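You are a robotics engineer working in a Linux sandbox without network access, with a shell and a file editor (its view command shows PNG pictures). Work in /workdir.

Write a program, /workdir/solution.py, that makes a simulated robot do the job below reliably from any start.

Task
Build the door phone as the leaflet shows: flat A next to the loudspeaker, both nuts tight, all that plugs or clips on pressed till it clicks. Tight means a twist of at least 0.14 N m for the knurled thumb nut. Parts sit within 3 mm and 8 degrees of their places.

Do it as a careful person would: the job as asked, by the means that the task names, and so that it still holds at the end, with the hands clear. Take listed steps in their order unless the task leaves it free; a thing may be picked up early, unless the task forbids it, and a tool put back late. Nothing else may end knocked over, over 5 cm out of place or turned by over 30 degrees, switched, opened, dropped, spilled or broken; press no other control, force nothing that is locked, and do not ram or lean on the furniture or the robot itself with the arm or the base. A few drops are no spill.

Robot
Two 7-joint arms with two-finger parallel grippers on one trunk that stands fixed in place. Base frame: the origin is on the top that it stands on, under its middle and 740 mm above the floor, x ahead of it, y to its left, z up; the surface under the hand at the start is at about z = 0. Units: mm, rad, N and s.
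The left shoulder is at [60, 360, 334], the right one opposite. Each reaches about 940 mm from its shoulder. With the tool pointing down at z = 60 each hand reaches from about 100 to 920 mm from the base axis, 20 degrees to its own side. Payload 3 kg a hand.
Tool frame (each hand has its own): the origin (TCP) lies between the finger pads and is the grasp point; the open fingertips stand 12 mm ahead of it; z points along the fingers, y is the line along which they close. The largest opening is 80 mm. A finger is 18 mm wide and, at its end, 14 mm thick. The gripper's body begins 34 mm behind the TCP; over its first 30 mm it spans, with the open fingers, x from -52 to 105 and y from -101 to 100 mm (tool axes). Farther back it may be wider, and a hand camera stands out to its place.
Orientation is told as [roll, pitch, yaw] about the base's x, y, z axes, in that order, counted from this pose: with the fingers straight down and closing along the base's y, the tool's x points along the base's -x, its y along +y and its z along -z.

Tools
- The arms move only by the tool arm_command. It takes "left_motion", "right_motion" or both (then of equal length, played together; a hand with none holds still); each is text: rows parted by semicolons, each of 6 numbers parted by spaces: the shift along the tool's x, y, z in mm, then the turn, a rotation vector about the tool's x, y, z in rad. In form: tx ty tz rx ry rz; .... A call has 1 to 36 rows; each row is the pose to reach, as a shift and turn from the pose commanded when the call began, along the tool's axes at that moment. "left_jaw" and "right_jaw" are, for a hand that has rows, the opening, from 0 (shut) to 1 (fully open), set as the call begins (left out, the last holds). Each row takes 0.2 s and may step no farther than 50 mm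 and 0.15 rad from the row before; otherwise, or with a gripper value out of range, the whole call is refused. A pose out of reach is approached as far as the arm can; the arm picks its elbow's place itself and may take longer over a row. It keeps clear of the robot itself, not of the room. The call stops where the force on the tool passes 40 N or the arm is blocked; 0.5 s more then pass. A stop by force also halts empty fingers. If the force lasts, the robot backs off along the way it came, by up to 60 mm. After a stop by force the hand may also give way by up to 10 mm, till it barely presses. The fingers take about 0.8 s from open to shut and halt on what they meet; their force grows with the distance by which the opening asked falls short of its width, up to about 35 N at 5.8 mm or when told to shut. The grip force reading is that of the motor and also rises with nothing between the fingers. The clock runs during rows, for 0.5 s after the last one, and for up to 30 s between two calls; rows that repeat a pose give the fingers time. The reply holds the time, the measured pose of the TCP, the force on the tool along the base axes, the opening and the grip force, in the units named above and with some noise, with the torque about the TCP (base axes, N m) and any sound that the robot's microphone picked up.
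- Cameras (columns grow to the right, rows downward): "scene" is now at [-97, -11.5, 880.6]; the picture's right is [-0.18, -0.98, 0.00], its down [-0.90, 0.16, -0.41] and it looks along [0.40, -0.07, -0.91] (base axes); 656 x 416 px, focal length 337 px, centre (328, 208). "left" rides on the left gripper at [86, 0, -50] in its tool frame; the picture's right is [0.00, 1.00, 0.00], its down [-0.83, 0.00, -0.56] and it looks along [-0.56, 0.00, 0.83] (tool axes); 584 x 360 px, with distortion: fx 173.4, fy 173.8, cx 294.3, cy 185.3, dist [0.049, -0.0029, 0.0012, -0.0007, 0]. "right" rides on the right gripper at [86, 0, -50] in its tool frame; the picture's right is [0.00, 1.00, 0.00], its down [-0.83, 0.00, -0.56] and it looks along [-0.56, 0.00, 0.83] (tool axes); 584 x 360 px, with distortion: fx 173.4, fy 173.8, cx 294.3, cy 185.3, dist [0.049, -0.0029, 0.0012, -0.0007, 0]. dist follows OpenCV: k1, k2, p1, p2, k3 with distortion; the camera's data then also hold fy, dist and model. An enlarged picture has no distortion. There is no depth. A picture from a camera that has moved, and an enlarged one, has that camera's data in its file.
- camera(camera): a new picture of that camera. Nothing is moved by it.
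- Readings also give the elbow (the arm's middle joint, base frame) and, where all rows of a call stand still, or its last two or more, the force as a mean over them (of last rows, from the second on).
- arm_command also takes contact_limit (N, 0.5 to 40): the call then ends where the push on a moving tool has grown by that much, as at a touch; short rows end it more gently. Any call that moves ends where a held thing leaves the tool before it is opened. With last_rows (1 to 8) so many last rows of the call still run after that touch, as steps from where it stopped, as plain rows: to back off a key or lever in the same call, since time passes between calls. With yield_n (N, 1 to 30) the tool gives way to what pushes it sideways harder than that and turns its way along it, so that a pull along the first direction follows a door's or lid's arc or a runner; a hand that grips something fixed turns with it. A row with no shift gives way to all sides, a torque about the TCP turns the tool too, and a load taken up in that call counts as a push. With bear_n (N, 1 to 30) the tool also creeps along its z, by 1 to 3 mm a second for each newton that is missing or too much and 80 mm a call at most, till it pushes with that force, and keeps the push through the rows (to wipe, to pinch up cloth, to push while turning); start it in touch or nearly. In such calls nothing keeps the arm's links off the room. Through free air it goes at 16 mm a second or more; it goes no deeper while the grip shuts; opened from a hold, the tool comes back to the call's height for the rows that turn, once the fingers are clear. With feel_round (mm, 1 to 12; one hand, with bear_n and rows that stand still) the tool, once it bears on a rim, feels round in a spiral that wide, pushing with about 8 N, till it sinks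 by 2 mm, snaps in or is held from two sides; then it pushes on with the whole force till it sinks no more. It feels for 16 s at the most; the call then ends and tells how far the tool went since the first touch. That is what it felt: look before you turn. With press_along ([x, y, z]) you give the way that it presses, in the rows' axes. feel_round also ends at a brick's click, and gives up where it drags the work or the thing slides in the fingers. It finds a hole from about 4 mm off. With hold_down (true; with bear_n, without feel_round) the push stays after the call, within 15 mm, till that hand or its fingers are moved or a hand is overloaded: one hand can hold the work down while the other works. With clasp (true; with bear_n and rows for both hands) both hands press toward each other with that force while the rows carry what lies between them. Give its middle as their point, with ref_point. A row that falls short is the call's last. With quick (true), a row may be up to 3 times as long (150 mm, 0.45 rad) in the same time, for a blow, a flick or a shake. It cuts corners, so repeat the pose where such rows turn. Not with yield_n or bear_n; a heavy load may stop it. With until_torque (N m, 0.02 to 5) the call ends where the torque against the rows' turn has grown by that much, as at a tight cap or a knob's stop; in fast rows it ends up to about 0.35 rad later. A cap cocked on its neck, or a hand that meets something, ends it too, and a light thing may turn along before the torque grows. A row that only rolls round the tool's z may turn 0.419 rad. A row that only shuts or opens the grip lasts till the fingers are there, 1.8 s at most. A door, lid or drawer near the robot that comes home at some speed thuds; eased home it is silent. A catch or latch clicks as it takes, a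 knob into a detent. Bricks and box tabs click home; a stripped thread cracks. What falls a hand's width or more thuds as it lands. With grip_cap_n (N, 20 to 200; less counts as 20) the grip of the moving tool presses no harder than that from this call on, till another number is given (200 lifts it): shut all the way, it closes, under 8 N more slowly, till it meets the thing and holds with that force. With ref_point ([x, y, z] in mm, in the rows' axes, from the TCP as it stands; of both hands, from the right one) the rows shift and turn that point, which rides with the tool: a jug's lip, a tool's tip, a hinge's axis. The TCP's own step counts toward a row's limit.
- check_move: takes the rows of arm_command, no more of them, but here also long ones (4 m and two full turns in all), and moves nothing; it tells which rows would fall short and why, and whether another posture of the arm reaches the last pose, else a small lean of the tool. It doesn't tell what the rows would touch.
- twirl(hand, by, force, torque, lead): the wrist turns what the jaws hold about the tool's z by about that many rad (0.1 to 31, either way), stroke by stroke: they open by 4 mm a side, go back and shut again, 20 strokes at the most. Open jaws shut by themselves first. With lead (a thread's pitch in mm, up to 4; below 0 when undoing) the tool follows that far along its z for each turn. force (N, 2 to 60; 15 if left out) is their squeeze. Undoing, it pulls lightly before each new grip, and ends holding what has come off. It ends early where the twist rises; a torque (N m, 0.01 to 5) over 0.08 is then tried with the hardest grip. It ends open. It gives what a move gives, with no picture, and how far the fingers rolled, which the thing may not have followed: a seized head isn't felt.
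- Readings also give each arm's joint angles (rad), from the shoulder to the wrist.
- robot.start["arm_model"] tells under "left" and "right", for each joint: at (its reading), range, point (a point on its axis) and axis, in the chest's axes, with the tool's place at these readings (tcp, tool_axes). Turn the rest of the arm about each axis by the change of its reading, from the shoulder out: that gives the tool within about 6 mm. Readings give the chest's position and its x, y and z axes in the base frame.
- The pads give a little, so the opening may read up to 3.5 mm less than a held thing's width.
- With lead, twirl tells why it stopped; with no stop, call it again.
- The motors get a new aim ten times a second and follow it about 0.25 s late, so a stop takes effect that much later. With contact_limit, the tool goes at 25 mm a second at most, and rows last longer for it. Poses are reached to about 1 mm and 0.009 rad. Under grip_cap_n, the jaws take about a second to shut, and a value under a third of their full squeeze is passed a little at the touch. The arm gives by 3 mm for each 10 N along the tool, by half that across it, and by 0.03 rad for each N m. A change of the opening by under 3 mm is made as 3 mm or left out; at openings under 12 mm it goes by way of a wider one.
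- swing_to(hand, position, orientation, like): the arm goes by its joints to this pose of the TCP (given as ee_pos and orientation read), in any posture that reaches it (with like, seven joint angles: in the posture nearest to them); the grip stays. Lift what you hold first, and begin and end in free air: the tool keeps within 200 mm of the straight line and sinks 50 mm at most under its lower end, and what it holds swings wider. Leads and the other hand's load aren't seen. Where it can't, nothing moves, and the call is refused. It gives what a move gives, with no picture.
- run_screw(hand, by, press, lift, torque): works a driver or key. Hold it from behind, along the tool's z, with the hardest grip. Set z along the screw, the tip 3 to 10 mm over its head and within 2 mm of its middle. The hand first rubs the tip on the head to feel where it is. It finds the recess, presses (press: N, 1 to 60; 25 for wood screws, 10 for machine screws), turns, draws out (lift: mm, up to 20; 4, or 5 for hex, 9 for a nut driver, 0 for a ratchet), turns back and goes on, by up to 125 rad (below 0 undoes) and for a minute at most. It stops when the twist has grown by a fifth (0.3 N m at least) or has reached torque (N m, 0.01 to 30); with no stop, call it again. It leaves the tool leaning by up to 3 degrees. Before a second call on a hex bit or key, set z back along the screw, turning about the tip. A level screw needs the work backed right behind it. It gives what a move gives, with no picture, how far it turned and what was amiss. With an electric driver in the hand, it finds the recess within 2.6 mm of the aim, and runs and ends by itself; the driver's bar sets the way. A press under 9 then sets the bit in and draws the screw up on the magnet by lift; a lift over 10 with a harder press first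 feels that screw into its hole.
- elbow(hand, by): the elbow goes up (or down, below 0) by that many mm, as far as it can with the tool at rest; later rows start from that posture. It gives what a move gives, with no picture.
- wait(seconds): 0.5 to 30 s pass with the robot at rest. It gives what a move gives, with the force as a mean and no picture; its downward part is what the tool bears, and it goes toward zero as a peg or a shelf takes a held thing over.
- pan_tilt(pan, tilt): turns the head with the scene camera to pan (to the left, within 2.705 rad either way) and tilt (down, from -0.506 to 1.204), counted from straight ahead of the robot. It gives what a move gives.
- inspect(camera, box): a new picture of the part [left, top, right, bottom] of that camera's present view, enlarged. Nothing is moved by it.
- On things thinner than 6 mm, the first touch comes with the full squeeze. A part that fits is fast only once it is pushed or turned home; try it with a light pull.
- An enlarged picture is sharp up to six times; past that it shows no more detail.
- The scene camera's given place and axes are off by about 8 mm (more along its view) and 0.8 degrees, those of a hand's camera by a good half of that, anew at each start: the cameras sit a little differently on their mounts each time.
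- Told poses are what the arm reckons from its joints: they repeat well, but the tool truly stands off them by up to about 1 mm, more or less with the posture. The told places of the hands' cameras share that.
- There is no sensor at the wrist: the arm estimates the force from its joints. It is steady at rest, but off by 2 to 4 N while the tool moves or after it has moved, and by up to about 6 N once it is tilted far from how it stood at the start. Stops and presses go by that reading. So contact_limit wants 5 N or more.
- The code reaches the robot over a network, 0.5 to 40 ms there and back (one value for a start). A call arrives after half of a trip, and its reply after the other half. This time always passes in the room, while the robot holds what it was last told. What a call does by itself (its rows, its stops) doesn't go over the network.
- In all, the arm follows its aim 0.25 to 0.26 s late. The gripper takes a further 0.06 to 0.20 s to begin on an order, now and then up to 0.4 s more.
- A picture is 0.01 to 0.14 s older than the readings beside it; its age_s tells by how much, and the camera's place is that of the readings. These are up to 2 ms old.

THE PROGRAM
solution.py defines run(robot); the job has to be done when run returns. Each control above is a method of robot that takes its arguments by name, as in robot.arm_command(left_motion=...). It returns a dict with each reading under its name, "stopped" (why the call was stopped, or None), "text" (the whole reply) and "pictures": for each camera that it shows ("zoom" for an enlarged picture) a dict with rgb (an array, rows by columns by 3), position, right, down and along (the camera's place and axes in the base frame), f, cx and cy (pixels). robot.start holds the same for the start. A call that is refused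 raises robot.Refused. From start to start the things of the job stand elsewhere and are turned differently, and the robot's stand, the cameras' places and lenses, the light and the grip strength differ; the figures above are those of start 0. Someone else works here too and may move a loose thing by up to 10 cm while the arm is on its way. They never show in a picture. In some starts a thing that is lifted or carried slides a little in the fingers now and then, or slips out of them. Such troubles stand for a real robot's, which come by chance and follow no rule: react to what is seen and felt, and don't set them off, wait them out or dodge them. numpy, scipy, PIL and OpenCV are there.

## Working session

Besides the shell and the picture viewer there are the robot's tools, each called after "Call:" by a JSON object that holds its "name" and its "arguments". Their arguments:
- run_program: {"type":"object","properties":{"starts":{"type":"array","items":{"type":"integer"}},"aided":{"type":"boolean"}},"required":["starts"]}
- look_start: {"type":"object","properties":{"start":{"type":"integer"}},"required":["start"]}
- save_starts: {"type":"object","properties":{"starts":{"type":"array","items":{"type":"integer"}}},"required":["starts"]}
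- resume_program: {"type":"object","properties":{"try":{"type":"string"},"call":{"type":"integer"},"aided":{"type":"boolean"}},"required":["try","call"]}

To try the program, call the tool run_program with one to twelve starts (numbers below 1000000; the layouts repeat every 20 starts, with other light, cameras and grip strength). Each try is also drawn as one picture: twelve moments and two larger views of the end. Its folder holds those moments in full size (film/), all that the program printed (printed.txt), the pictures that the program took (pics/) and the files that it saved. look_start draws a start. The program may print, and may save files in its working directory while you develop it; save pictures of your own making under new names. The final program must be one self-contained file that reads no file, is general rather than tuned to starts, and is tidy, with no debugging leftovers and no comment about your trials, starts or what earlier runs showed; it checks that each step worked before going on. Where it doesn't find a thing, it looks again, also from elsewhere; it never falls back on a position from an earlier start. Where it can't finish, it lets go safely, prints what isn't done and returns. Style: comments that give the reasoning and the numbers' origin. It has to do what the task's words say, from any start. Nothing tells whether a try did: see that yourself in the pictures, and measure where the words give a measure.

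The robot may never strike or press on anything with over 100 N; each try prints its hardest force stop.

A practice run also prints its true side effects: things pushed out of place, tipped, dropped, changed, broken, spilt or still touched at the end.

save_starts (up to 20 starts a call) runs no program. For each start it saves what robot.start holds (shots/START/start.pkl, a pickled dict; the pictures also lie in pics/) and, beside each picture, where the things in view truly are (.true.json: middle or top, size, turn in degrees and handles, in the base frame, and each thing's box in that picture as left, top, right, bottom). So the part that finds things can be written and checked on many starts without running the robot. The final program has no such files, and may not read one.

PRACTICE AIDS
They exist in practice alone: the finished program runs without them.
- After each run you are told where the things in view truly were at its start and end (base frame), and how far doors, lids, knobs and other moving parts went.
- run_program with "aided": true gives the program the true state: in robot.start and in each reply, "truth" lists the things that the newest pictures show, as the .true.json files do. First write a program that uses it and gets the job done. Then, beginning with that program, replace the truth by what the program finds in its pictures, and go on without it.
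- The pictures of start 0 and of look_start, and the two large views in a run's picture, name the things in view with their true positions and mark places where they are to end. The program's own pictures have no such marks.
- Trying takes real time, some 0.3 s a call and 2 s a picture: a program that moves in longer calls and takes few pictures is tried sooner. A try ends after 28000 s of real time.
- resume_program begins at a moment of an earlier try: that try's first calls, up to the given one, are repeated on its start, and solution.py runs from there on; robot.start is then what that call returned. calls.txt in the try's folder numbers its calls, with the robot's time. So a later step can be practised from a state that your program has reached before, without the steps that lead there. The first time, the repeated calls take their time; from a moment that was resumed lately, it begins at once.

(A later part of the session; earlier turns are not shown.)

```bash
cd /workdir; sed -n 1,70p src/d_parts.py; sed -n 93,214p src/d_parts.py; grep -n -B1 -A14 "^def finger_b\|^FINGER" src/e_arm.py src/c_shapes.py | cut -d- -f3- | head -70
```

```text
# ---------------------------------------------------------------------------
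# The parts: their bulk, where they can be gripped, and where they belong
# ---------------------------------------------------------------------------


def block(size, low, high, at=(0, 0)):
    """A box, or with one size a cylinder, as (frame, size, is round)."""
    return pose([*at, (low + high) / 2]), (size[0], size[-1], high - low), len(size) == 1


def placed_blocks(frame, blocks):
    return [(frame @ own, size, is_round) for own, size, is_round in blocks]


@dataclass(eq=False)
class Kind:
    """One kind of part.

    grips: (block, axis) for each pair of faces that the jaws can take.
    rests: the part's directions that point up when it lies still on a level top, the usual one first.
    seats: where its foot ends up, in the chassis' frame.
    entry: how far it goes in from the first possible touch.
    catch: from how far above its seat a light push no longer takes it down.
    symmetry: how often it looks the same in a full turn; 0 if it is round.
    """

    name: str
    shape: Shape
    blocks: list
    grips: list
    rests: list
    seats: list
    entry: float
    catch: float = 0.0
    symmetry: int = 1
    clicks: bool = False
    paint: str = "dark"


def round_kind(name, faces, diameter, height, seats, entry, rests=(EZ, -EZ), shank=0, **more):
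    whole = block((diameter,), 0, height)
    return Kind(name, Shape(faces, 0.7), [whole], [(block((diameter,), shank, height), 1), (whole, 2)],
                rests, seats, entry, symmetry=0, **more)


def plate_kind(letter, colour, x):
    body, whole = block((14, 26), 7, 25), block((14, 26), 0, 25)
    return Kind(f"name plate {letter}", Shape(plate_faces(colour), 0.7), [whole],
                [(body, 1), (body, 0), (block((11, 23), 0, 25), 2)], (EZ, EX, EY, -EZ), [(x, PLATE_Y, 11)], 7,
                symmetry=2, paint=colour)


CAMERA_BODY, LENS, FOB_BODY = block((30, 30), 5, 17), block((14,), 17, 29), block((28, 40), 5, 19)
HOOD_WALLS = [block((3, 65), 0, 52, (-31, 0))] + [
    block((length, 3), 0, height, (length / 2 - 32.5, y)) for y in (-31, 31) for length, height in ((45, 52), (65, 42))]

CAMERA = Kind("camera module", Shape(camera_faces(), 0.7), [block((30, 30), 0, 17), LENS],
              [(CAMERA_BODY, 1), (CAMERA_BODY, 0), (LENS, 1)], (EZ,), [(CAMERA_X, 0, 11)], 5, 3, clicks=True,
              paint="green")
SPEAKER = round_kind("loudspeaker", speaker_faces(), 36, 15, [(SPEAKER_X, 0, 10)], 5)
FOB = Kind("fob reader", Shape(fob_faces(), 0.7), [block((28, 40), 0, 19)],
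           [(FOB_BODY, 1), (FOB_BODY, 0), (block((18, 26), 0, 19), 2)], (EZ, -EZ, EX, -EX), [(FOB_X, 0, 11)], 5,
           2, clicks=True, paint="blue")
PLATES = [plate_kind(*plate) for plate in zip("ABC", ("red", "yellow", "teal"), FLATS_X)]
# The push beside the fob reader goes in first, while the fingers still have room on its other side.
PUSH = round_kind("bell push", push_faces(), 13, 26, [(x, PUSH_Y, 11) for x in FLATS_X[::-1]], 7, rests=(EX, -EZ),
                  shank=7, catch=1.5, clicks=True, paint="chrome")
# The cover is taken at its middle, as the pads can't keep it level from elsewhere; on its side, by the upper wall.
          block((25, 33), 0, 16, (FOB_X, 0))]
         + [block(outer, 0, NEST_HEIGHT, at) for outer, _, at in NESTS]
         + [block((16, 46), 0, 18, (x, 0)) for x in FLATS_X]
         + [block((size,), 0, top, (x, 0)) for x in (-STUD_X, STUD_X) for size, top in ((9, 31), (5, 42))]
         + [block((230,), -BOARD_TOP, 70, (-489, 121)), block((170,), 0, 135, (-489, 121)),
            block((200, 320), 0, 900, (-700, 290))])
# The table is 1200 x 800 mm, with the chassis in its middle. Round it stand a cabinet, a wall, a machine and a desk.
FURNITURE = [block((600, 2000), 0, 350, (-960, 0)), block((600, 2000), 0, 2000, (-1060, 0)),
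             block((3000, 600), 0, 2000, (0, 730)), block((600, 600), 0, 150, (920, 400))]
TABLE = block((4000, 4000), -100, 0)
LEAFLET_BLOCKS = placed_blocks(LEAFLET_SHEET, [block(LEAFLET_SIZE, -150, 0, (0, 155))])


def steps_left(seated):
    return [step for step in STEPS if step not in seated]


@functools.lru_cache(maxsize=2)
def assembly(seated):
    """The chassis with these parts built in.

    The base's edges don't count, as it is dark on dark. Nor do those of the small parts, which have
    play, except when the cover is next: then they hide the sockets, and the cover has to pass over them.
    """
    faces, backing = socket_faces(), base_faces()
    cover_is_next = steps_left(seated)[:1] == [(COVER, COVER.seats[0])]
    for kind, seat in seated:
        counted = faces if kind is COVER or cover_is_next else backing
        counted.extend((corners + seat, colour) for corners, colour in kind.shape.faces)
    return Shape(faces, backing=backing)


@dataclass(eq=False)
class Part:
    """A part and where it was last seen; hold is the tool's pose in its frame while a hand has it."""

    kind: Kind
    frame: np.ndarray
    score: float = 0.0
    hand: str = None
    hold: np.ndarray = None
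    width: float = 0.0
    misses: int = 0  # grips that came to nothing
    made_way: bool = False  # it has been moved for the sake of another part

    @property
    def middle(self):
        return place(self.frame, self.kind.shape.middle)


class Scene:
    """Where everything is believed to be."""

    def __init__(self):
        self.chassis = self.leaflet = None
        self.loose = []  # parts that lie about
        self.seated = ()  # (kind, seat) of the parts that are built in
        self.lost_at = None  # where a part was last before it went missing
        self.failed = []  # (hand, tool pose) of the picks that came to nothing
        self.mistaken = []  # parts that weren't there when a hand came for them
        self.standpoints = itertools.cycle(((0, 0), (-70, 60), (60, -60)))  # so that each survey sees it differently

    def lying(self, kind):
        return [part for part in self.loose if part.kind is kind]

    def lose(self, part):
        self.loose = [other for other in self.loose if other is not part]
        self.lost_at = part.middle

    def mark_seated(self, part, seat):
        self.loose.remove(part)
        self.seated += ((part.kind, seat),)

    def mark_loose(self, kind, seat):
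        self.seated = tuple(step for step in self.seated if step != (kind, seat))
        self.loose.append(Part(kind, self.seat_frame(seat)))
        return self.loose[-1]

    @property
    def covered(self):
        return (COVER, COVER.seats[0]) in self.seated

    def seat_frame(self, seat):
        return self.chassis @ pose(seat)

    def items(self, without=None):
        """(kind, frame) of all parts that aren't in a hand."""
        return ([(kind, self.seat_frame(seat)) for kind, seat in self.seated]
                + [(part.kind, part.frame) for part in self.loose if part is not without])

    def blocks(self, without=None):
        blocks = [TABLE]
        if self.chassis is not None:
            blocks += placed_blocks(self.chassis, BENCH + FURNITURE)
        if self.leaflet is not None:
            blocks += placed_blocks(self.leaflet, LEAFLET_BLOCKS)
        for kind, frame in self.items(without):
            blocks += placed_blocks(frame, kind.blocks)
        return blocks

    def level(self, points, margin=0.0):
        """Height of the table, or of the board for places within that margin of it."""
        local = place(inverse(self.chassis), points)[..., :2] - BOARD_MIDDLE
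        return BOARD_TOP * (np.abs(local) < np.divide(BOARD_SIZE, 2) + margin).all(-1)

    def nests_under(self, point):
        local = place(inverse(self.chassis), point)[:2]
        return [(shape, self.chassis) for at, shape in NEST_SHAPES.items() if np.linalg.norm(local - at) < 8]

    def neighbours(self, part):
        """(shape, frame) of what stands near enough to hide some of a part."""
        phone = [(assembly(self.seated), self.chassis)] if self.over_phone(part.middle, 60) else []
        return phone * (part.kind is not COVER) + [
            (other.kind.shape, other.frame) for other in self.loose
            if other is not part and np.linalg.norm(other.middle - part.middle) < 60 + other.kind.shape.radius]

    def over_phone(self, point, margin=0):
        return (np.abs(place(inverse(self.chassis), point)[:2]) - margin < (142, 30)).all()

    def ground(self, point):
        """The place under a point where a thing would lie; on the phone that is the sockets or the cover."""
        return np.r_[point[:2], self.level(point) + (34 if self.covered else 15) * self.over_phone(point)]
EASY_HIGHEST = np.minimum(HIGHEST, [9, 9, 1.9, 2.93, 1.9, 9, 9])
src/e_arm.py:16:FINGERTIP = 12.0  # ahead of the TCP
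FULL_OPENING = 80.0
# Ways round: over the parts, ahead and away from the trunk, or back and away from the leaflet.
DETOURS = ([0, 0, 20], [0, 0, 100], [120, 0, 60], [-90, 0, 60], [120, 0, 220], [-120, 0, 180], [240, 0, 150])


def shoulder(hand):
    return np.array([60.0, 360.0 * HANDS[hand], 334.0])


def about(axis, angles):
    """Rotations about x (axis 0), y or z, one for each angle."""
    i, j = (axis + 1) % 3, (axis + 2) % 3
    result = np.zeros(np.shape(angles) + (3, 3))
    result[..., axis, axis] = 1

                         + [beads([88, 0, -67], [88, 0, -67], 1, 21), beads([40, 0, -90], [65, 0, -78], 2, 10)])


# A finger from its tip back to the body, as (z, inner face, outer face, half width); y counts from the pad.
12, 9, 19, 10), (-22, 14, 26, 10),
          (-34, 12, 26, 10))
# Points 3 mm apart on the finger's end, and round each section farther back.

                          for x in np.linspace(-1, 1, 7 if z == FINGERTIP else 4)
                          for y in np.linspace(0, 1, 6 if z == FINGERTIP else 4)
                          if z == FINGERTIP or abs(x) == 1 or y in (0, 1)])


src/e_arm.py:100:def finger_balls(opening):
    one = FINGER_POINTS + np.multiply.outer(opening, [[0, 0.5, 0, 0]])
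    return np.concatenate([one, one * [1, -1, 1, 1]], -2)


src/e_arm.py:105:def finger_blocks(opening):
    return [block((2 * half, outer - inner), low, high, (0, side * (opening + inner + outer) / 2))
            for side in (-1, 1) for low, high, inner, outer, half in ((-6, 12, 0, 15, 9), (-34, -6, 4, 26, 10))]


def finger_shape(opening):
    faces = []
    for side in (-1, 1):
        items = ["dark"]
        for z, inner, outer, half in FINGER[::-1]:
            items += [rect(2 * half, outer - inner, z, (0, side * (opening + inner + outer) / 2)), "dark"]
        faces += sweep(*items)
    return Shape(faces, spacing=50)
```

```bash
cd /workdir && ls && wc -l src/*.py && grep -n "COVER.seats\[0\]\|covered" src/*.py
```

```text
dev
pics
runs
shots
snaps
solution.py
src
start0
v
   208 src/a_geom.py
   371 src/b_fit.py
   134 src/c_shapes.py
   214 src/d_parts.py
   309 src/e_arm.py
   233 src/f_rig.py
   140 src/g_setup.py
   224 src/h_find.py
   389 src/i_plan.py
   178 src/j_look.py
   363 src/k_handle.py
   165 src/l_job.py
  2928 total
src/b_fit.py:128:        covered = np.zeros(self.rgb.shape[:2], np.uint8)
src/b_fit.py:133:                cv2.fillConvexPoly(covered, corners, 1)
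src/b_fit.py:134:        self.unexplained = 1 - cv2.dilate(covered, np.ones((5, 5)))
src/d_parts.py:118:    cover_is_next = steps_left(seated)[:1] == [(COVER, COVER.seats[0])]
src/d_parts.py:172:    def covered(self):
src/d_parts.py:173:        return (COVER, COVER.seats[0]) in self.seated
src/d_parts.py:214:        return np.r_[point[:2], self.level(point) + (34 if self.covered else 15) * self.over_phone(point)]
src/l_job.py:60:            if kind in missing_kinds(rig) and (COVER, COVER.seats[0]) in scene.seated:
```

```bash
cd /workdir && cat src/i_plan.py
```

```text
# ---------------------------------------------------------------------------
# Planning: how to take a part so that it can go where it belongs
# ---------------------------------------------------------------------------

SPINS = np.array([pose(axes=axes) for axes in about(2, np.arange(24) * np.pi / 12)])
STEEPEST = np.radians(50)  # lean of the hand; beyond it the gripper's body comes down on the table
LEAST_GAP = 1.2  # mm; the arm and the pictures are good to about 1 mm together
LET_GO = 4.0  # mm by which the jaws open to let go; smaller changes aren't made exactly
NO_WAY = np.inf, None


@functools.lru_cache(maxsize=None)
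def holds(kind):
    """The ways to hold a part, as arrays: the tool in the part's frame, the width, and how poor the hold is.

    A round part's holds may be spun about its axis; they are listed once.
    """
    tools, widths, costs = [], [], []
    sides, depths = np.array(list(itertools.product((0, -3, 3, -6, 6, -8, 8, -10, 10, -11.5, 11.5),
                                                    (6, 7, 8, 8.5, 9.5, 11, 12.5, 14.5, 17, 24)))).T
    for number, ((frame, size, is_round), axis) in enumerate(kind.grips):
        half, by_wall = np.divide(size, 2), is_round and axis == 1
        # A round wall needs 2.5 mm of pad on either side of the line that it touches.
        half[0] = 2.5 if by_wall else half[0]
        face = np.array(list(itertools.product(*([0] if k == axis else np.arange(0.25 - extent, extent, 0.5)
                                                 for k, extent in enumerate(half)))))
        if is_round and not by_wall:
            face = face[np.hypot(face[:, 0], face[:, 1]) < half[0]]
        for closing in np.eye(3)[axis] * ([[1]] if by_wall and not kind.symmetry else [[1], [-1]]):
            for angle in np.arange(1 if is_round and not by_wall else 24) * np.pi / 12:
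                axes = frame_along(turn(closing * angle) @ np.eye(3)[axis - 1], closing)
                x, _, z = (face @ axes).T
                tips = z.min() + depths
                touched = (np.abs(x - sides[:, None]) < 9) & (z < tips[:, None]) & (z > tips[:, None] - 18)
                area = touched.sum(1) / 4
                if by_wall:
                    lines = touched.reshape(len(tips), 10, -1).sum(2) / 2
                    area = np.where(lines.min(1) >= 3, 7 * lines.mean(1), 0)
                for k in np.flatnonzero(area >= 40):
                    tools.append(frame @ pose(axes @ [sides[k], 0, tips[k] - FINGERTIP], axes))
                    widths.append(size[axis])
                    costs.append(3 * shortfall(area[k], 100 if by_wall else 160) + 0.04 * abs(sides[k]) + 0.15 * number)
    tools, widths, costs = np.array(tools), np.array(widths, float), np.array(costs)
    # The fingers may touch nothing of the part but the faces that they take, nor on their way there.
    own, deeper = Blocks(kind.blocks), tools @ pose(EZ)
    free = ((own.gap(placed_balls(deeper, finger_balls(widths + 1)), 2) > 0.4)
            & (own.gap(placed_balls(deeper, GRIPPER_BODY), 2) > 1))
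    for back in (0, 15, 30):
        free &= own.gap(placed_balls(tools @ pose(-back * EZ), finger_balls(widths + 12)), 2) > 1
    return tools[free], widths[free], costs[free]


@functools.lru_cache(maxsize=None)
def outline(kind):
    """Points on a part's edges, and every 20 mm within it, so that no other part fits between them."""
    corners, edges = kind.shape.corners, kind.shape.points
    grid = as_balls(list(itertools.product(*(np.linspace(low, high, int(high - low) // 20 + 2)
                                             for low, high in zip(corners.min(0), corners.max(0))))))
    return np.vstack([as_balls(edges[::len(edges) // 40]), grid[Blocks(kind.blocks).gaps(grid) < 0.5]])


def lean(tools):
    return np.arccos(np.clip(-tools[..., 2, 2], -1, 1))


def spins(kind):
    return SPINS if kind.symmetry == 0 else SPINS[:1]


def spun_toward(kind, frame, direction):
    """A round part's frame, spun so that its x comes nearest to that direction."""
    x, y, _ = direction @ frame[:3, :3]
    return frame @ pose(axes=about(2, np.arctan2(y, x))) if kind.symmetry == 0 else frame


def cheapest(costs, finish, patience=400, floor=0.1):
    """The best (total, result) of finish(k) -> (more cost, result), tried in the order of the costs.

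    floor is about the least that finish adds.
    """
    best = NO_WAY
    for k in np.argsort(costs)[:patience]:
        if costs[k] >= best[0] - floor:
            break
        more, result = finish(k)
        best = min(best, (costs[k] + more, result), key=lambda option: option[0])
    return best


def remembered(method):
    """Keeps a planner's answers, for poses that agree to a few millimetres and degrees."""
    @functools.wraps(method)
    def lookup(self, *arguments):
        key = (method, *(tuple(np.round(a[:3] * [9, 9, 9, 0.07] + 0.13).ravel()) if isinstance(a, np.ndarray) else a
                         for a in arguments))
        if key not in self.answers:
            self.answers[key] = method(self, *arguments)
        return self.answers[key]
    return lookup


@dataclass
class Pick:
    """A way to take a part. tool and hold are the hand's pose in the part's frame, before and after the jaws shut.

    spin is the turn of a round part's frame about its axis that they go with.
    """

    hand: str
    spin: np.ndarray
    tool: np.ndarray
    hold: np.ndarray
    width: float
    opening: float


class Planner:
    """Weighs the ways to get one part to one seat. A cost of 1 is a noticeable drawback."""

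    def __init__(self, rig, part, seat):
        self.rig, self.scene, self.part, self.kind, self.seat = rig, rig.scene, part, part.kind, seat
        self.room = Blocks(self.scene.blocks(without=part))
        self.answers = {}

    @remembered
    def reach(self, hand, tool):
        """The cost of swinging to above a pose and coming down to it."""
        way_down = np.linspace(raised(tool, SWING_HEIGHT), tool, 6)[:-1]
        if self.room.gap(placed_balls(way_down, GRIPPER_BODY), 5).min() < 3:
            return np.inf
        return line_cost(hand, way_down[0], tool, self.room, parked_balls(OTHER[hand]))[0]

    def crowding(self, tools, openings, least=LEAST_GAP):
        """The cost of how near the gripper comes to things, for many poses at once."""
        gaps = self.room.gap(placed_balls(tools, GRIPPER_BODY), 10) - 2
        for opening in openings:
            near = gaps >= least
            if near.any():
                fingers = finger_balls(np.broadcast_to(opening, len(tools))[near])
                gaps[near] = np.minimum(gaps[near], self.room.gap(placed_balls(tools[near], fingers), 5))
        return np.where(gaps >= least, 1.5 * shortfall(gaps, 4.5), np.inf)

    def placing(self, hand, hold, width, frames, costs=0.0):
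        """(cost, the tool's pose) for the best of these frames to put the part in."""
        tools = frames @ hold
        costs = costs + self.setbacks(hand, tools) + np.where(lean(tools) < STEEPEST, 3 * lean(tools) ** 2, np.inf)
        upright = np.isfinite(costs)
        if upright.any():
            # The margin is there for the error of a grip; a hold that has been measured needs less.
            least = LEAST_GAP / 3 if hold is self.part.hold else LEAST_GAP
            costs[upright] += self.crowding(tools[upright], (width, width + LET_GO), least)
        return cheapest(costs, lambda k: (self.reach(hand, tools[k]), tools[k]), 60)

    def seating(self, hand, hold, width, frame=None):
        # A nut is turned about the tool's own axis.
        if self.kind is NUT and (lean(hold) > 0.06 or np.hypot(*hold[:2, 3]) > 1.5):
            return NO_WAY
        frames = self.scene.seat_frame(self.seat) @ spins(self.kind) if frame is None else frame[None]
        return self.placing(hand, hold, width, frames)

    def clutter(self):
        """All that stands on the table and the board."""
        return Blocks([b for b in self.scene.blocks(without=self.part)[1:] if b[1][:2] != BOARD_SIZE])

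    def places(self, up):
        """Frames in which the part is on the board with that direction up, and costs for little room and odd turns."""
        frames, costs = [], []
        for yaw in np.arange(8) * np.pi / 4:
            flat = grounded(self.kind, turn(EZ * yaw) @ shortest_turn(up, EZ))
            # Best is the turn that it has in the phone; a part that lies is best taken with its top away from the robot.
            askew = angle_between(flat[:3, 1 if up[2] else 2], EY)
            for x, y in itertools.product(np.arange(-300, 301, 30), (-62, 30, 70, 100, 130)):
                frames.append(self.scene.chassis @ shifted(flat, [x, y, 0]))
                costs.append(0.6 * askew + abs(x) / 400)
        frames = np.array(frames)
        outlines = placed_balls(frames, outline(self.kind))
        gaps = self.clutter.gap(outlines)
        free = self.scene.level(outlines[..., :3]).all(1) & (gaps > 6)
        # Where it lies now it has just proved awkward.
        stays = np.linalg.norm(frames[:, :2, 3] - self.part.frame[:2, 3], axis=1) < 40
        return frames[free], (costs + 3 * shortfall(gaps, 45) + stays)[free]

    def free_places(self):
        """The places in which the part would lie still; its usual way of lying is preferred."""
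        found = [(self.places(up), 3 * (number > 0)) for number, up in rests_of(self.kind)]
        return (np.concatenate([frames for (frames, _), _ in found]),
                np.concatenate([costs + odd for (_, costs), odd in found]))

    def setting_down(self, hand, hold, width):
        frames, costs = self.free_places
        frames = frames @ inverse(spun_toward(self.kind, np.eye(4), -hold[:3, 2]))
        best = np.argsort(costs + 3 * lean(frames @ hold) ** 2 + 99 * (lean(frames @ hold) > STEEPEST))[:150]
        return self.placing(hand, hold, width, frames[best], costs[best])

    def standing_up(self, hand, hold, width):
        """The last resort: the part is put on the board as it hangs in an upright hand, though it may then fall over."""
        frames, costs = self.places(-hold[:3, 2])
        frames[:, 2, 3] += np.maximum(BOARD_TOP + FINGERTIP + 3 - (frames @ hold)[:, 2, 3], 0)
        return self.placing(hand, hold, width, frames, costs)

    @remembered
    def awkwardness(self, frame):
        """The cost of taking the part if it lay there; 10 if it can't be taken."""
        costs, options = self.picks(frame)
        tools = [frame @ spin @ tool for _, spin, tool, _ in options]
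        return min(10, *(cheapest(costs, lambda k: (self.reach(hand, tools[k]), None), 300)[0] for hand in HANDS))

    def shoves(self, way):
        """Poses with the shut fingers just behind the part or just over it, to move it that way: costs and tools."""
        part, costs, tools = self.part, [], []
        own = Blocks(placed_blocks(part.frame, self.kind.blocks))
        low, high = np.percentile(place(part.frame, self.kind.shape.corners)[:, 2], [0, 100])
        ray = part.middle - np.outer(np.arange(150), way)
        rim = ray[np.flatnonzero(own.gaps(as_balls(ray)) < 1).max(initial=0)]
        tilts = [0 * EZ] + [turn(EZ * k * np.pi / 2) @ way * angle for k in range(4) for angle in (0.25, 0.5, 0.8)]
        # The lower it is pushed, the less it tips.
        heights = [height for height in (3, 8, 13) if height < high - low - 8] + [high - low - 5]
        for tilt, k in itertools.product(tilts, range(4)):
            axes = turn(tilt) @ turn(EZ * k * np.pi / 2) @ frame_along(-EZ, way)
            for back, height in itertools.product(np.arange(10, 25, 2), heights):
                tools.append(pose(np.r_[(rim - back * way)[:2], low + height] - FINGERTIP * axes[:, 2], axes))
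                costs.append(height / 12 + np.linalg.norm(tilt))
        # Dragged by its top, it needs no room behind it, but follows the fingers for only about half of the way.
        for k, ahead, aside in itertools.product(range(4), (6, 14, 20), (0, -7, 7)):
            spot = rim + ahead * way + aside * np.cross(EZ, way)
            tools.append(pose([*spot[:2], high + FINGERTIP + 3], about(2, k * np.pi / 2) @ frame_along(-EZ, way)))
            costs.append(2.5 + (ahead + abs(aside)) / 12)
        costs, tools = np.array(costs), np.array(tools)
        gaps = own.gap(placed_balls(tools, finger_balls(0)), 6)
        good = (gaps > 1.5) & (gaps < 4.5) & (own.gap(placed_balls(tools, GRIPPER_BODY), 6) > 5)
        return costs[good], tools[good]

    def shoving(self):
        """(cost, (hand, tool, shift)) for sliding the part to a roomier place with the shut fingers."""
        part, all_costs, moves = self.part, [], []
        points = placed_balls(part.frame, outline(self.kind))
        for way in about(2, np.arange(16) * np.pi / 8) @ EX:
            costs, tools = self.shoves(way)
            for shift in np.outer((25, 50, 80), way):
                # Lifted by 3 mm, the part is clear of what it lies on. Nearer a column, it would be out of all reach.
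                path = points + as_balls(np.outer([0.3, 0.6, 1], shift) + 3 * EZ)[:, None]
                to_trunk = ball_gap(np.array([points, *path]), TRUNK)
                if not len(tools) or self.room.gap(path).min() < 0.5 or to_trunk.min() < min(to_trunk[0] - 2, 60):
                    break
                for share in (0, 0.5, 1):
                    costs = costs + self.crowding(tools + pose(share * shift) - np.eye(4), (0,)) / 3
                costs, tools = costs[np.isfinite(costs)], tools[np.isfinite(costs)]
                ending = (3 * shortfall(self.clutter.gap(path[-1]), 45) + 3 * shortfall(to_trunk[-1], 100)
                          + np.linalg.norm(part.middle + shift - self.scene.chassis[:3, 3]) / 100)
                for hand in HANDS:
                    all_costs += list(costs + ending + self.setbacks(hand, tools))
                    moves += [(hand, tool, shift) for tool in tools]

        def finish(k):
            hand, tool, shift = moves[k]
            cost = max(self.reach(hand, tool), self.reach(hand, shifted(tool, shift)))
            return cost + (self.awkwardness(shifted(part.frame, shift)) if cost < np.inf else 0), moves[k]

        return cheapest(np.array(all_costs), finish, len(moves), 1.0)

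    @functools.lru_cache(maxsize=2)
    def seatable(self, hand):
        """Straight holds that this hand can seat the part with: tools, widths and costs."""
        tools, widths, costs = holds(self.kind)
        straight = np.flatnonzero((lean(tools) < 0.1) & (np.abs(tools[:, :2, 3]).max(1) < 7))
        costs = np.array([costs[k] + self.seating(hand, tools[k], widths[k])[0] for k in straight])
        good, turns = straight[np.isfinite(costs)], spins(self.kind)[::3]
        return ((turns[:, None] @ tools[good]).reshape(-1, 4, 4), np.tile(widths[good], len(turns)),
                np.tile(costs[np.isfinite(costs)], len(turns)))

    @remembered
    def meeting(self, giver, offset):
        """(cost, the giver's pose) for a hand-over; offset is the taker's pose in the giver's frame."""
        # Both hands come from above and from their own sides, as far as the angle between them lets them.
        apart = unit(EZ - offset[:3, 2])
        below = unit(EZ + offset[:3, 2] + 0.01 * unit(np.cross(apart, EX + 0.3 * EY)))
        own, across = frame_along(below, apart), frame_along(-EZ, -HANDS[giver] * EY)
        options = [(0.8 * np.abs(turns).sum() + z / 200, pose(place(self.scene.chassis, [x, 30, z]),
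                    turn(EZ * turns[0]) @ turn(EY * turns[1]) @ turn(EX * turns[2]) @ across @ own.T))
                   for turns in itertools.product((0, -0.5, 0.5), (0, -0.5, 0.5, -1.2, 1.2), (0, -0.3, 0.3))
                   for x in (-90, 0, 90) for z in (150, 240)]
        costs, tools = map(np.array, zip(*options))
        return cheapest(costs + self.setbacks(giver, tools),
                        lambda k: (self.pair_cost(giver, tools[k], tools[k] @ offset), tools[k]), 90, 1.0)

    def pair_cost(self, giver, giving, taking):
        tools = np.array([giving, backed_off(giving, HOVER), taking, backed_off(taking, HOVER)])
        if self.room.gap(placed_balls(tools, np.vstack([GRIPPER_BODY, [0, 0, 0, self.kind.shape.radius]]))).min() < 30:
            return np.inf
        first, joints = line_cost(giver, *tools[:2], self.room, parked_balls(OTHER[giver]))
        if first == np.inf:
            return first
        # The grippers are checked against each other more finely; here only the arm behind the giver counts.
        arm = obstacle(giver, joints)[:-len(GRIPPER_BODY) - 2]
        return first + line_cost(OTHER[giver], tools[3], tools[2], self.room, arm)[0]

    def takers(self, giver, hold, width):
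        """The other hand's holds that leave the giver room: costs, picks, and the taker's poses in the giver's frame."""
        taker, least = OTHER[giver], 1.0 if hold is self.part.hold else 2.0
        tools, widths, costs = self.seatable(taker)
        offsets, gaps = inverse(hold) @ tools, np.full(len(tools), np.inf)
        fingers = Blocks(finger_blocks(width) + finger_blocks(width + 2 * LET_GO))
        # Fingers against fingers, the taker's body against the giver's fingers, and all of it against the giver's body.
        for gap in (lambda k: fingers.gap(placed_balls(offsets[k], finger_balls(widths[k])), 6),
                    lambda k: fingers.gap(placed_balls(offsets[k], finger_balls(widths[k] + 10)), 6),
                    lambda k: fingers.gap(placed_balls(offsets[k], GRIPPER_BODY)) - 8,
                    lambda k: ball_gap(placed_balls(offsets[k], finger_balls(widths[k] + 10)[:, ::8]), GRIPPER_BODY) - 8,
                    lambda k: ball_gap(placed_balls(offsets[k], GRIPPER_BODY), GRIPPER_BODY) - 8):
            left = np.flatnonzero(gaps >= least)
            if len(left):
                gaps[left] = np.minimum(gaps[left], gap(left))
        picks = [Pick(taker, np.eye(4), tool, tool, width, width + 10) for tool, width in zip(tools, widths)]
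        return costs + np.where(gaps >= least, 2 * shortfall(gaps, 5), np.inf), picks, offsets

    def handing(self, giver, hold, width):
        """(cost, the giver's pose) for passing the part to the other hand."""
        costs, _, offsets = self.takers(giver, hold, width)
        return cheapest(costs, lambda k: self.meeting(giver, offsets[k]), 10, 2.2)

    def taking(self, giver, hold, width, giving):
        """(cost, the other hand's pick) with the giver at that pose."""
        costs, picks, offsets = self.takers(giver, hold, width)
        return cheapest(costs, lambda k: (self.pair_cost(giver, giving, giving @ offsets[k]), picks[k]), 40)

    def picks(self, frame):
        """Every way to take the part if it lies so, the arms aside: costs and (hold's number, spin, tool, opening)."""
        kind = self.kind
        tools, widths, costs = holds(kind)
        # Spun so that a round part that lies has holds that close level.
        up = EZ if abs(frame[2, 2]) < 0.99 else self.scene.chassis[:3, 0]
        turns = inverse(frame) @ spun_toward(kind, frame, up) @ spins(kind)
        spin, index = np.nonzero(lean(frame @ turns[:, None] @ tools) < STEEPEST)
        frames, widths = frame @ turns[spin], widths[index]
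        costs = costs[index] + 2 * lean(frames @ tools[index]) ** 2
        all_costs, options = [], []
        # The jaws square a part that they meet up to 10 degrees askew, which may gain room beside the leaflet.
        askew = [(side * roll, 9, drawback) for roll, drawback in ((0.09, 1), (0.17, 4)) for side in (-1, 1)]
        for roll, spare, drawback in [(0, 12, 0), (0, 7, 0.3), (0, 4.5, 0.9)] + askew:
            rolled, openings = tools[index] @ pose(axes=turn(EX * roll)), np.minimum(widths + spare, FULL_OPENING)
            for batch in np.array_split(np.arange(len(index)), len(index) // 400 + 1):
                if len(batch):
                    crowding = self.crowding(frames[batch] @ rolled[batch], (openings[batch], widths[batch]))
                    for k, cost in zip(batch[np.isfinite(crowding)], crowding[np.isfinite(crowding)]):
                        all_costs.append(costs[k] + cost + drawback)
                        options.append((index[k], turns[spin[k]], rolled[k], openings[k]))
        return np.array(all_costs), options

    def setbacks(self, hand, tools):
        """The cost of being like poses that failed: within about 25 mm and 25 degrees, the more so with the same hand."""
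        return sum((1 + (hand == other)) * np.exp(-(((tools - failed)[:, :3] / [0.6, 0.6, 0.6, 25]) ** 2).sum((1, 2)))
                   for other, failed in self.scene.failed)

    @remembered
    def onward(self, way, hand, index):
        """The cost of going on in that way with one of the listed holds."""
        tools, widths, _ = holds(self.kind)
        return way(hand, tools[index], widths[index])[0]

    def pick(self, only_to_move=False):
        """The best pick: one that can be seated at once, else one to hand over, else one to put it elsewhere."""
        self.room = Blocks(self.scene.blocks(without=self.part))
        costs, options = self.picks(self.part.frame)
        if not options:
            return None
        listed, widths, _ = holds(self.kind)
        tools = self.part.frame @ np.array([spin @ tool for _, spin, tool, _ in options])
        # A hand that is there already saves a swing, the more so if it needn't turn.
        near = {hand: np.linalg.norm(self.rig.tool(hand)[:3, 3] - self.part.middle) < 220 for hand in HANDS}
        turns = {hand: np.linalg.norm(tools[:, :3, :3] - self.rig.tool(hand)[:3, :3], axis=(1, 2)) for hand in HANDS}
        costs = np.concatenate([costs + (0.15 * turns[hand] if near[hand] else 0.6) + self.setbacks(hand, tools)
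                                for hand in HANDS])
        best = NO_WAY
        ways = (self.seating, 0, 0.2), (self.handing, 1, 3.5), (self.setting_down, 8, 0.6), (self.standing_up, 30, 0.6)
        for way, extra, floor in ways[2:3] if only_to_move else ways:
            def finish(k):
                hand, (index, spin, tool, opening) = list(HANDS)[k // len(options)], options[k % len(options)]
                # Holds from above are seated, holds from the side or from below handed over.
                if way == (self.seating if lean(listed[index]) > STEEPEST else self.handing):
                    return NO_WAY
                cost = self.reach(hand, tools[k % len(options)])
                cost += self.onward(way, hand, index) if cost < np.inf else 0
                return cost, Pick(hand, spin, tool, listed[index], widths[index], opening)
            if best[0] > extra + floor:
                best = min(best, cheapest(costs + extra, finish, len(costs), floor), key=lambda option: option[0])
        return best[1]
```

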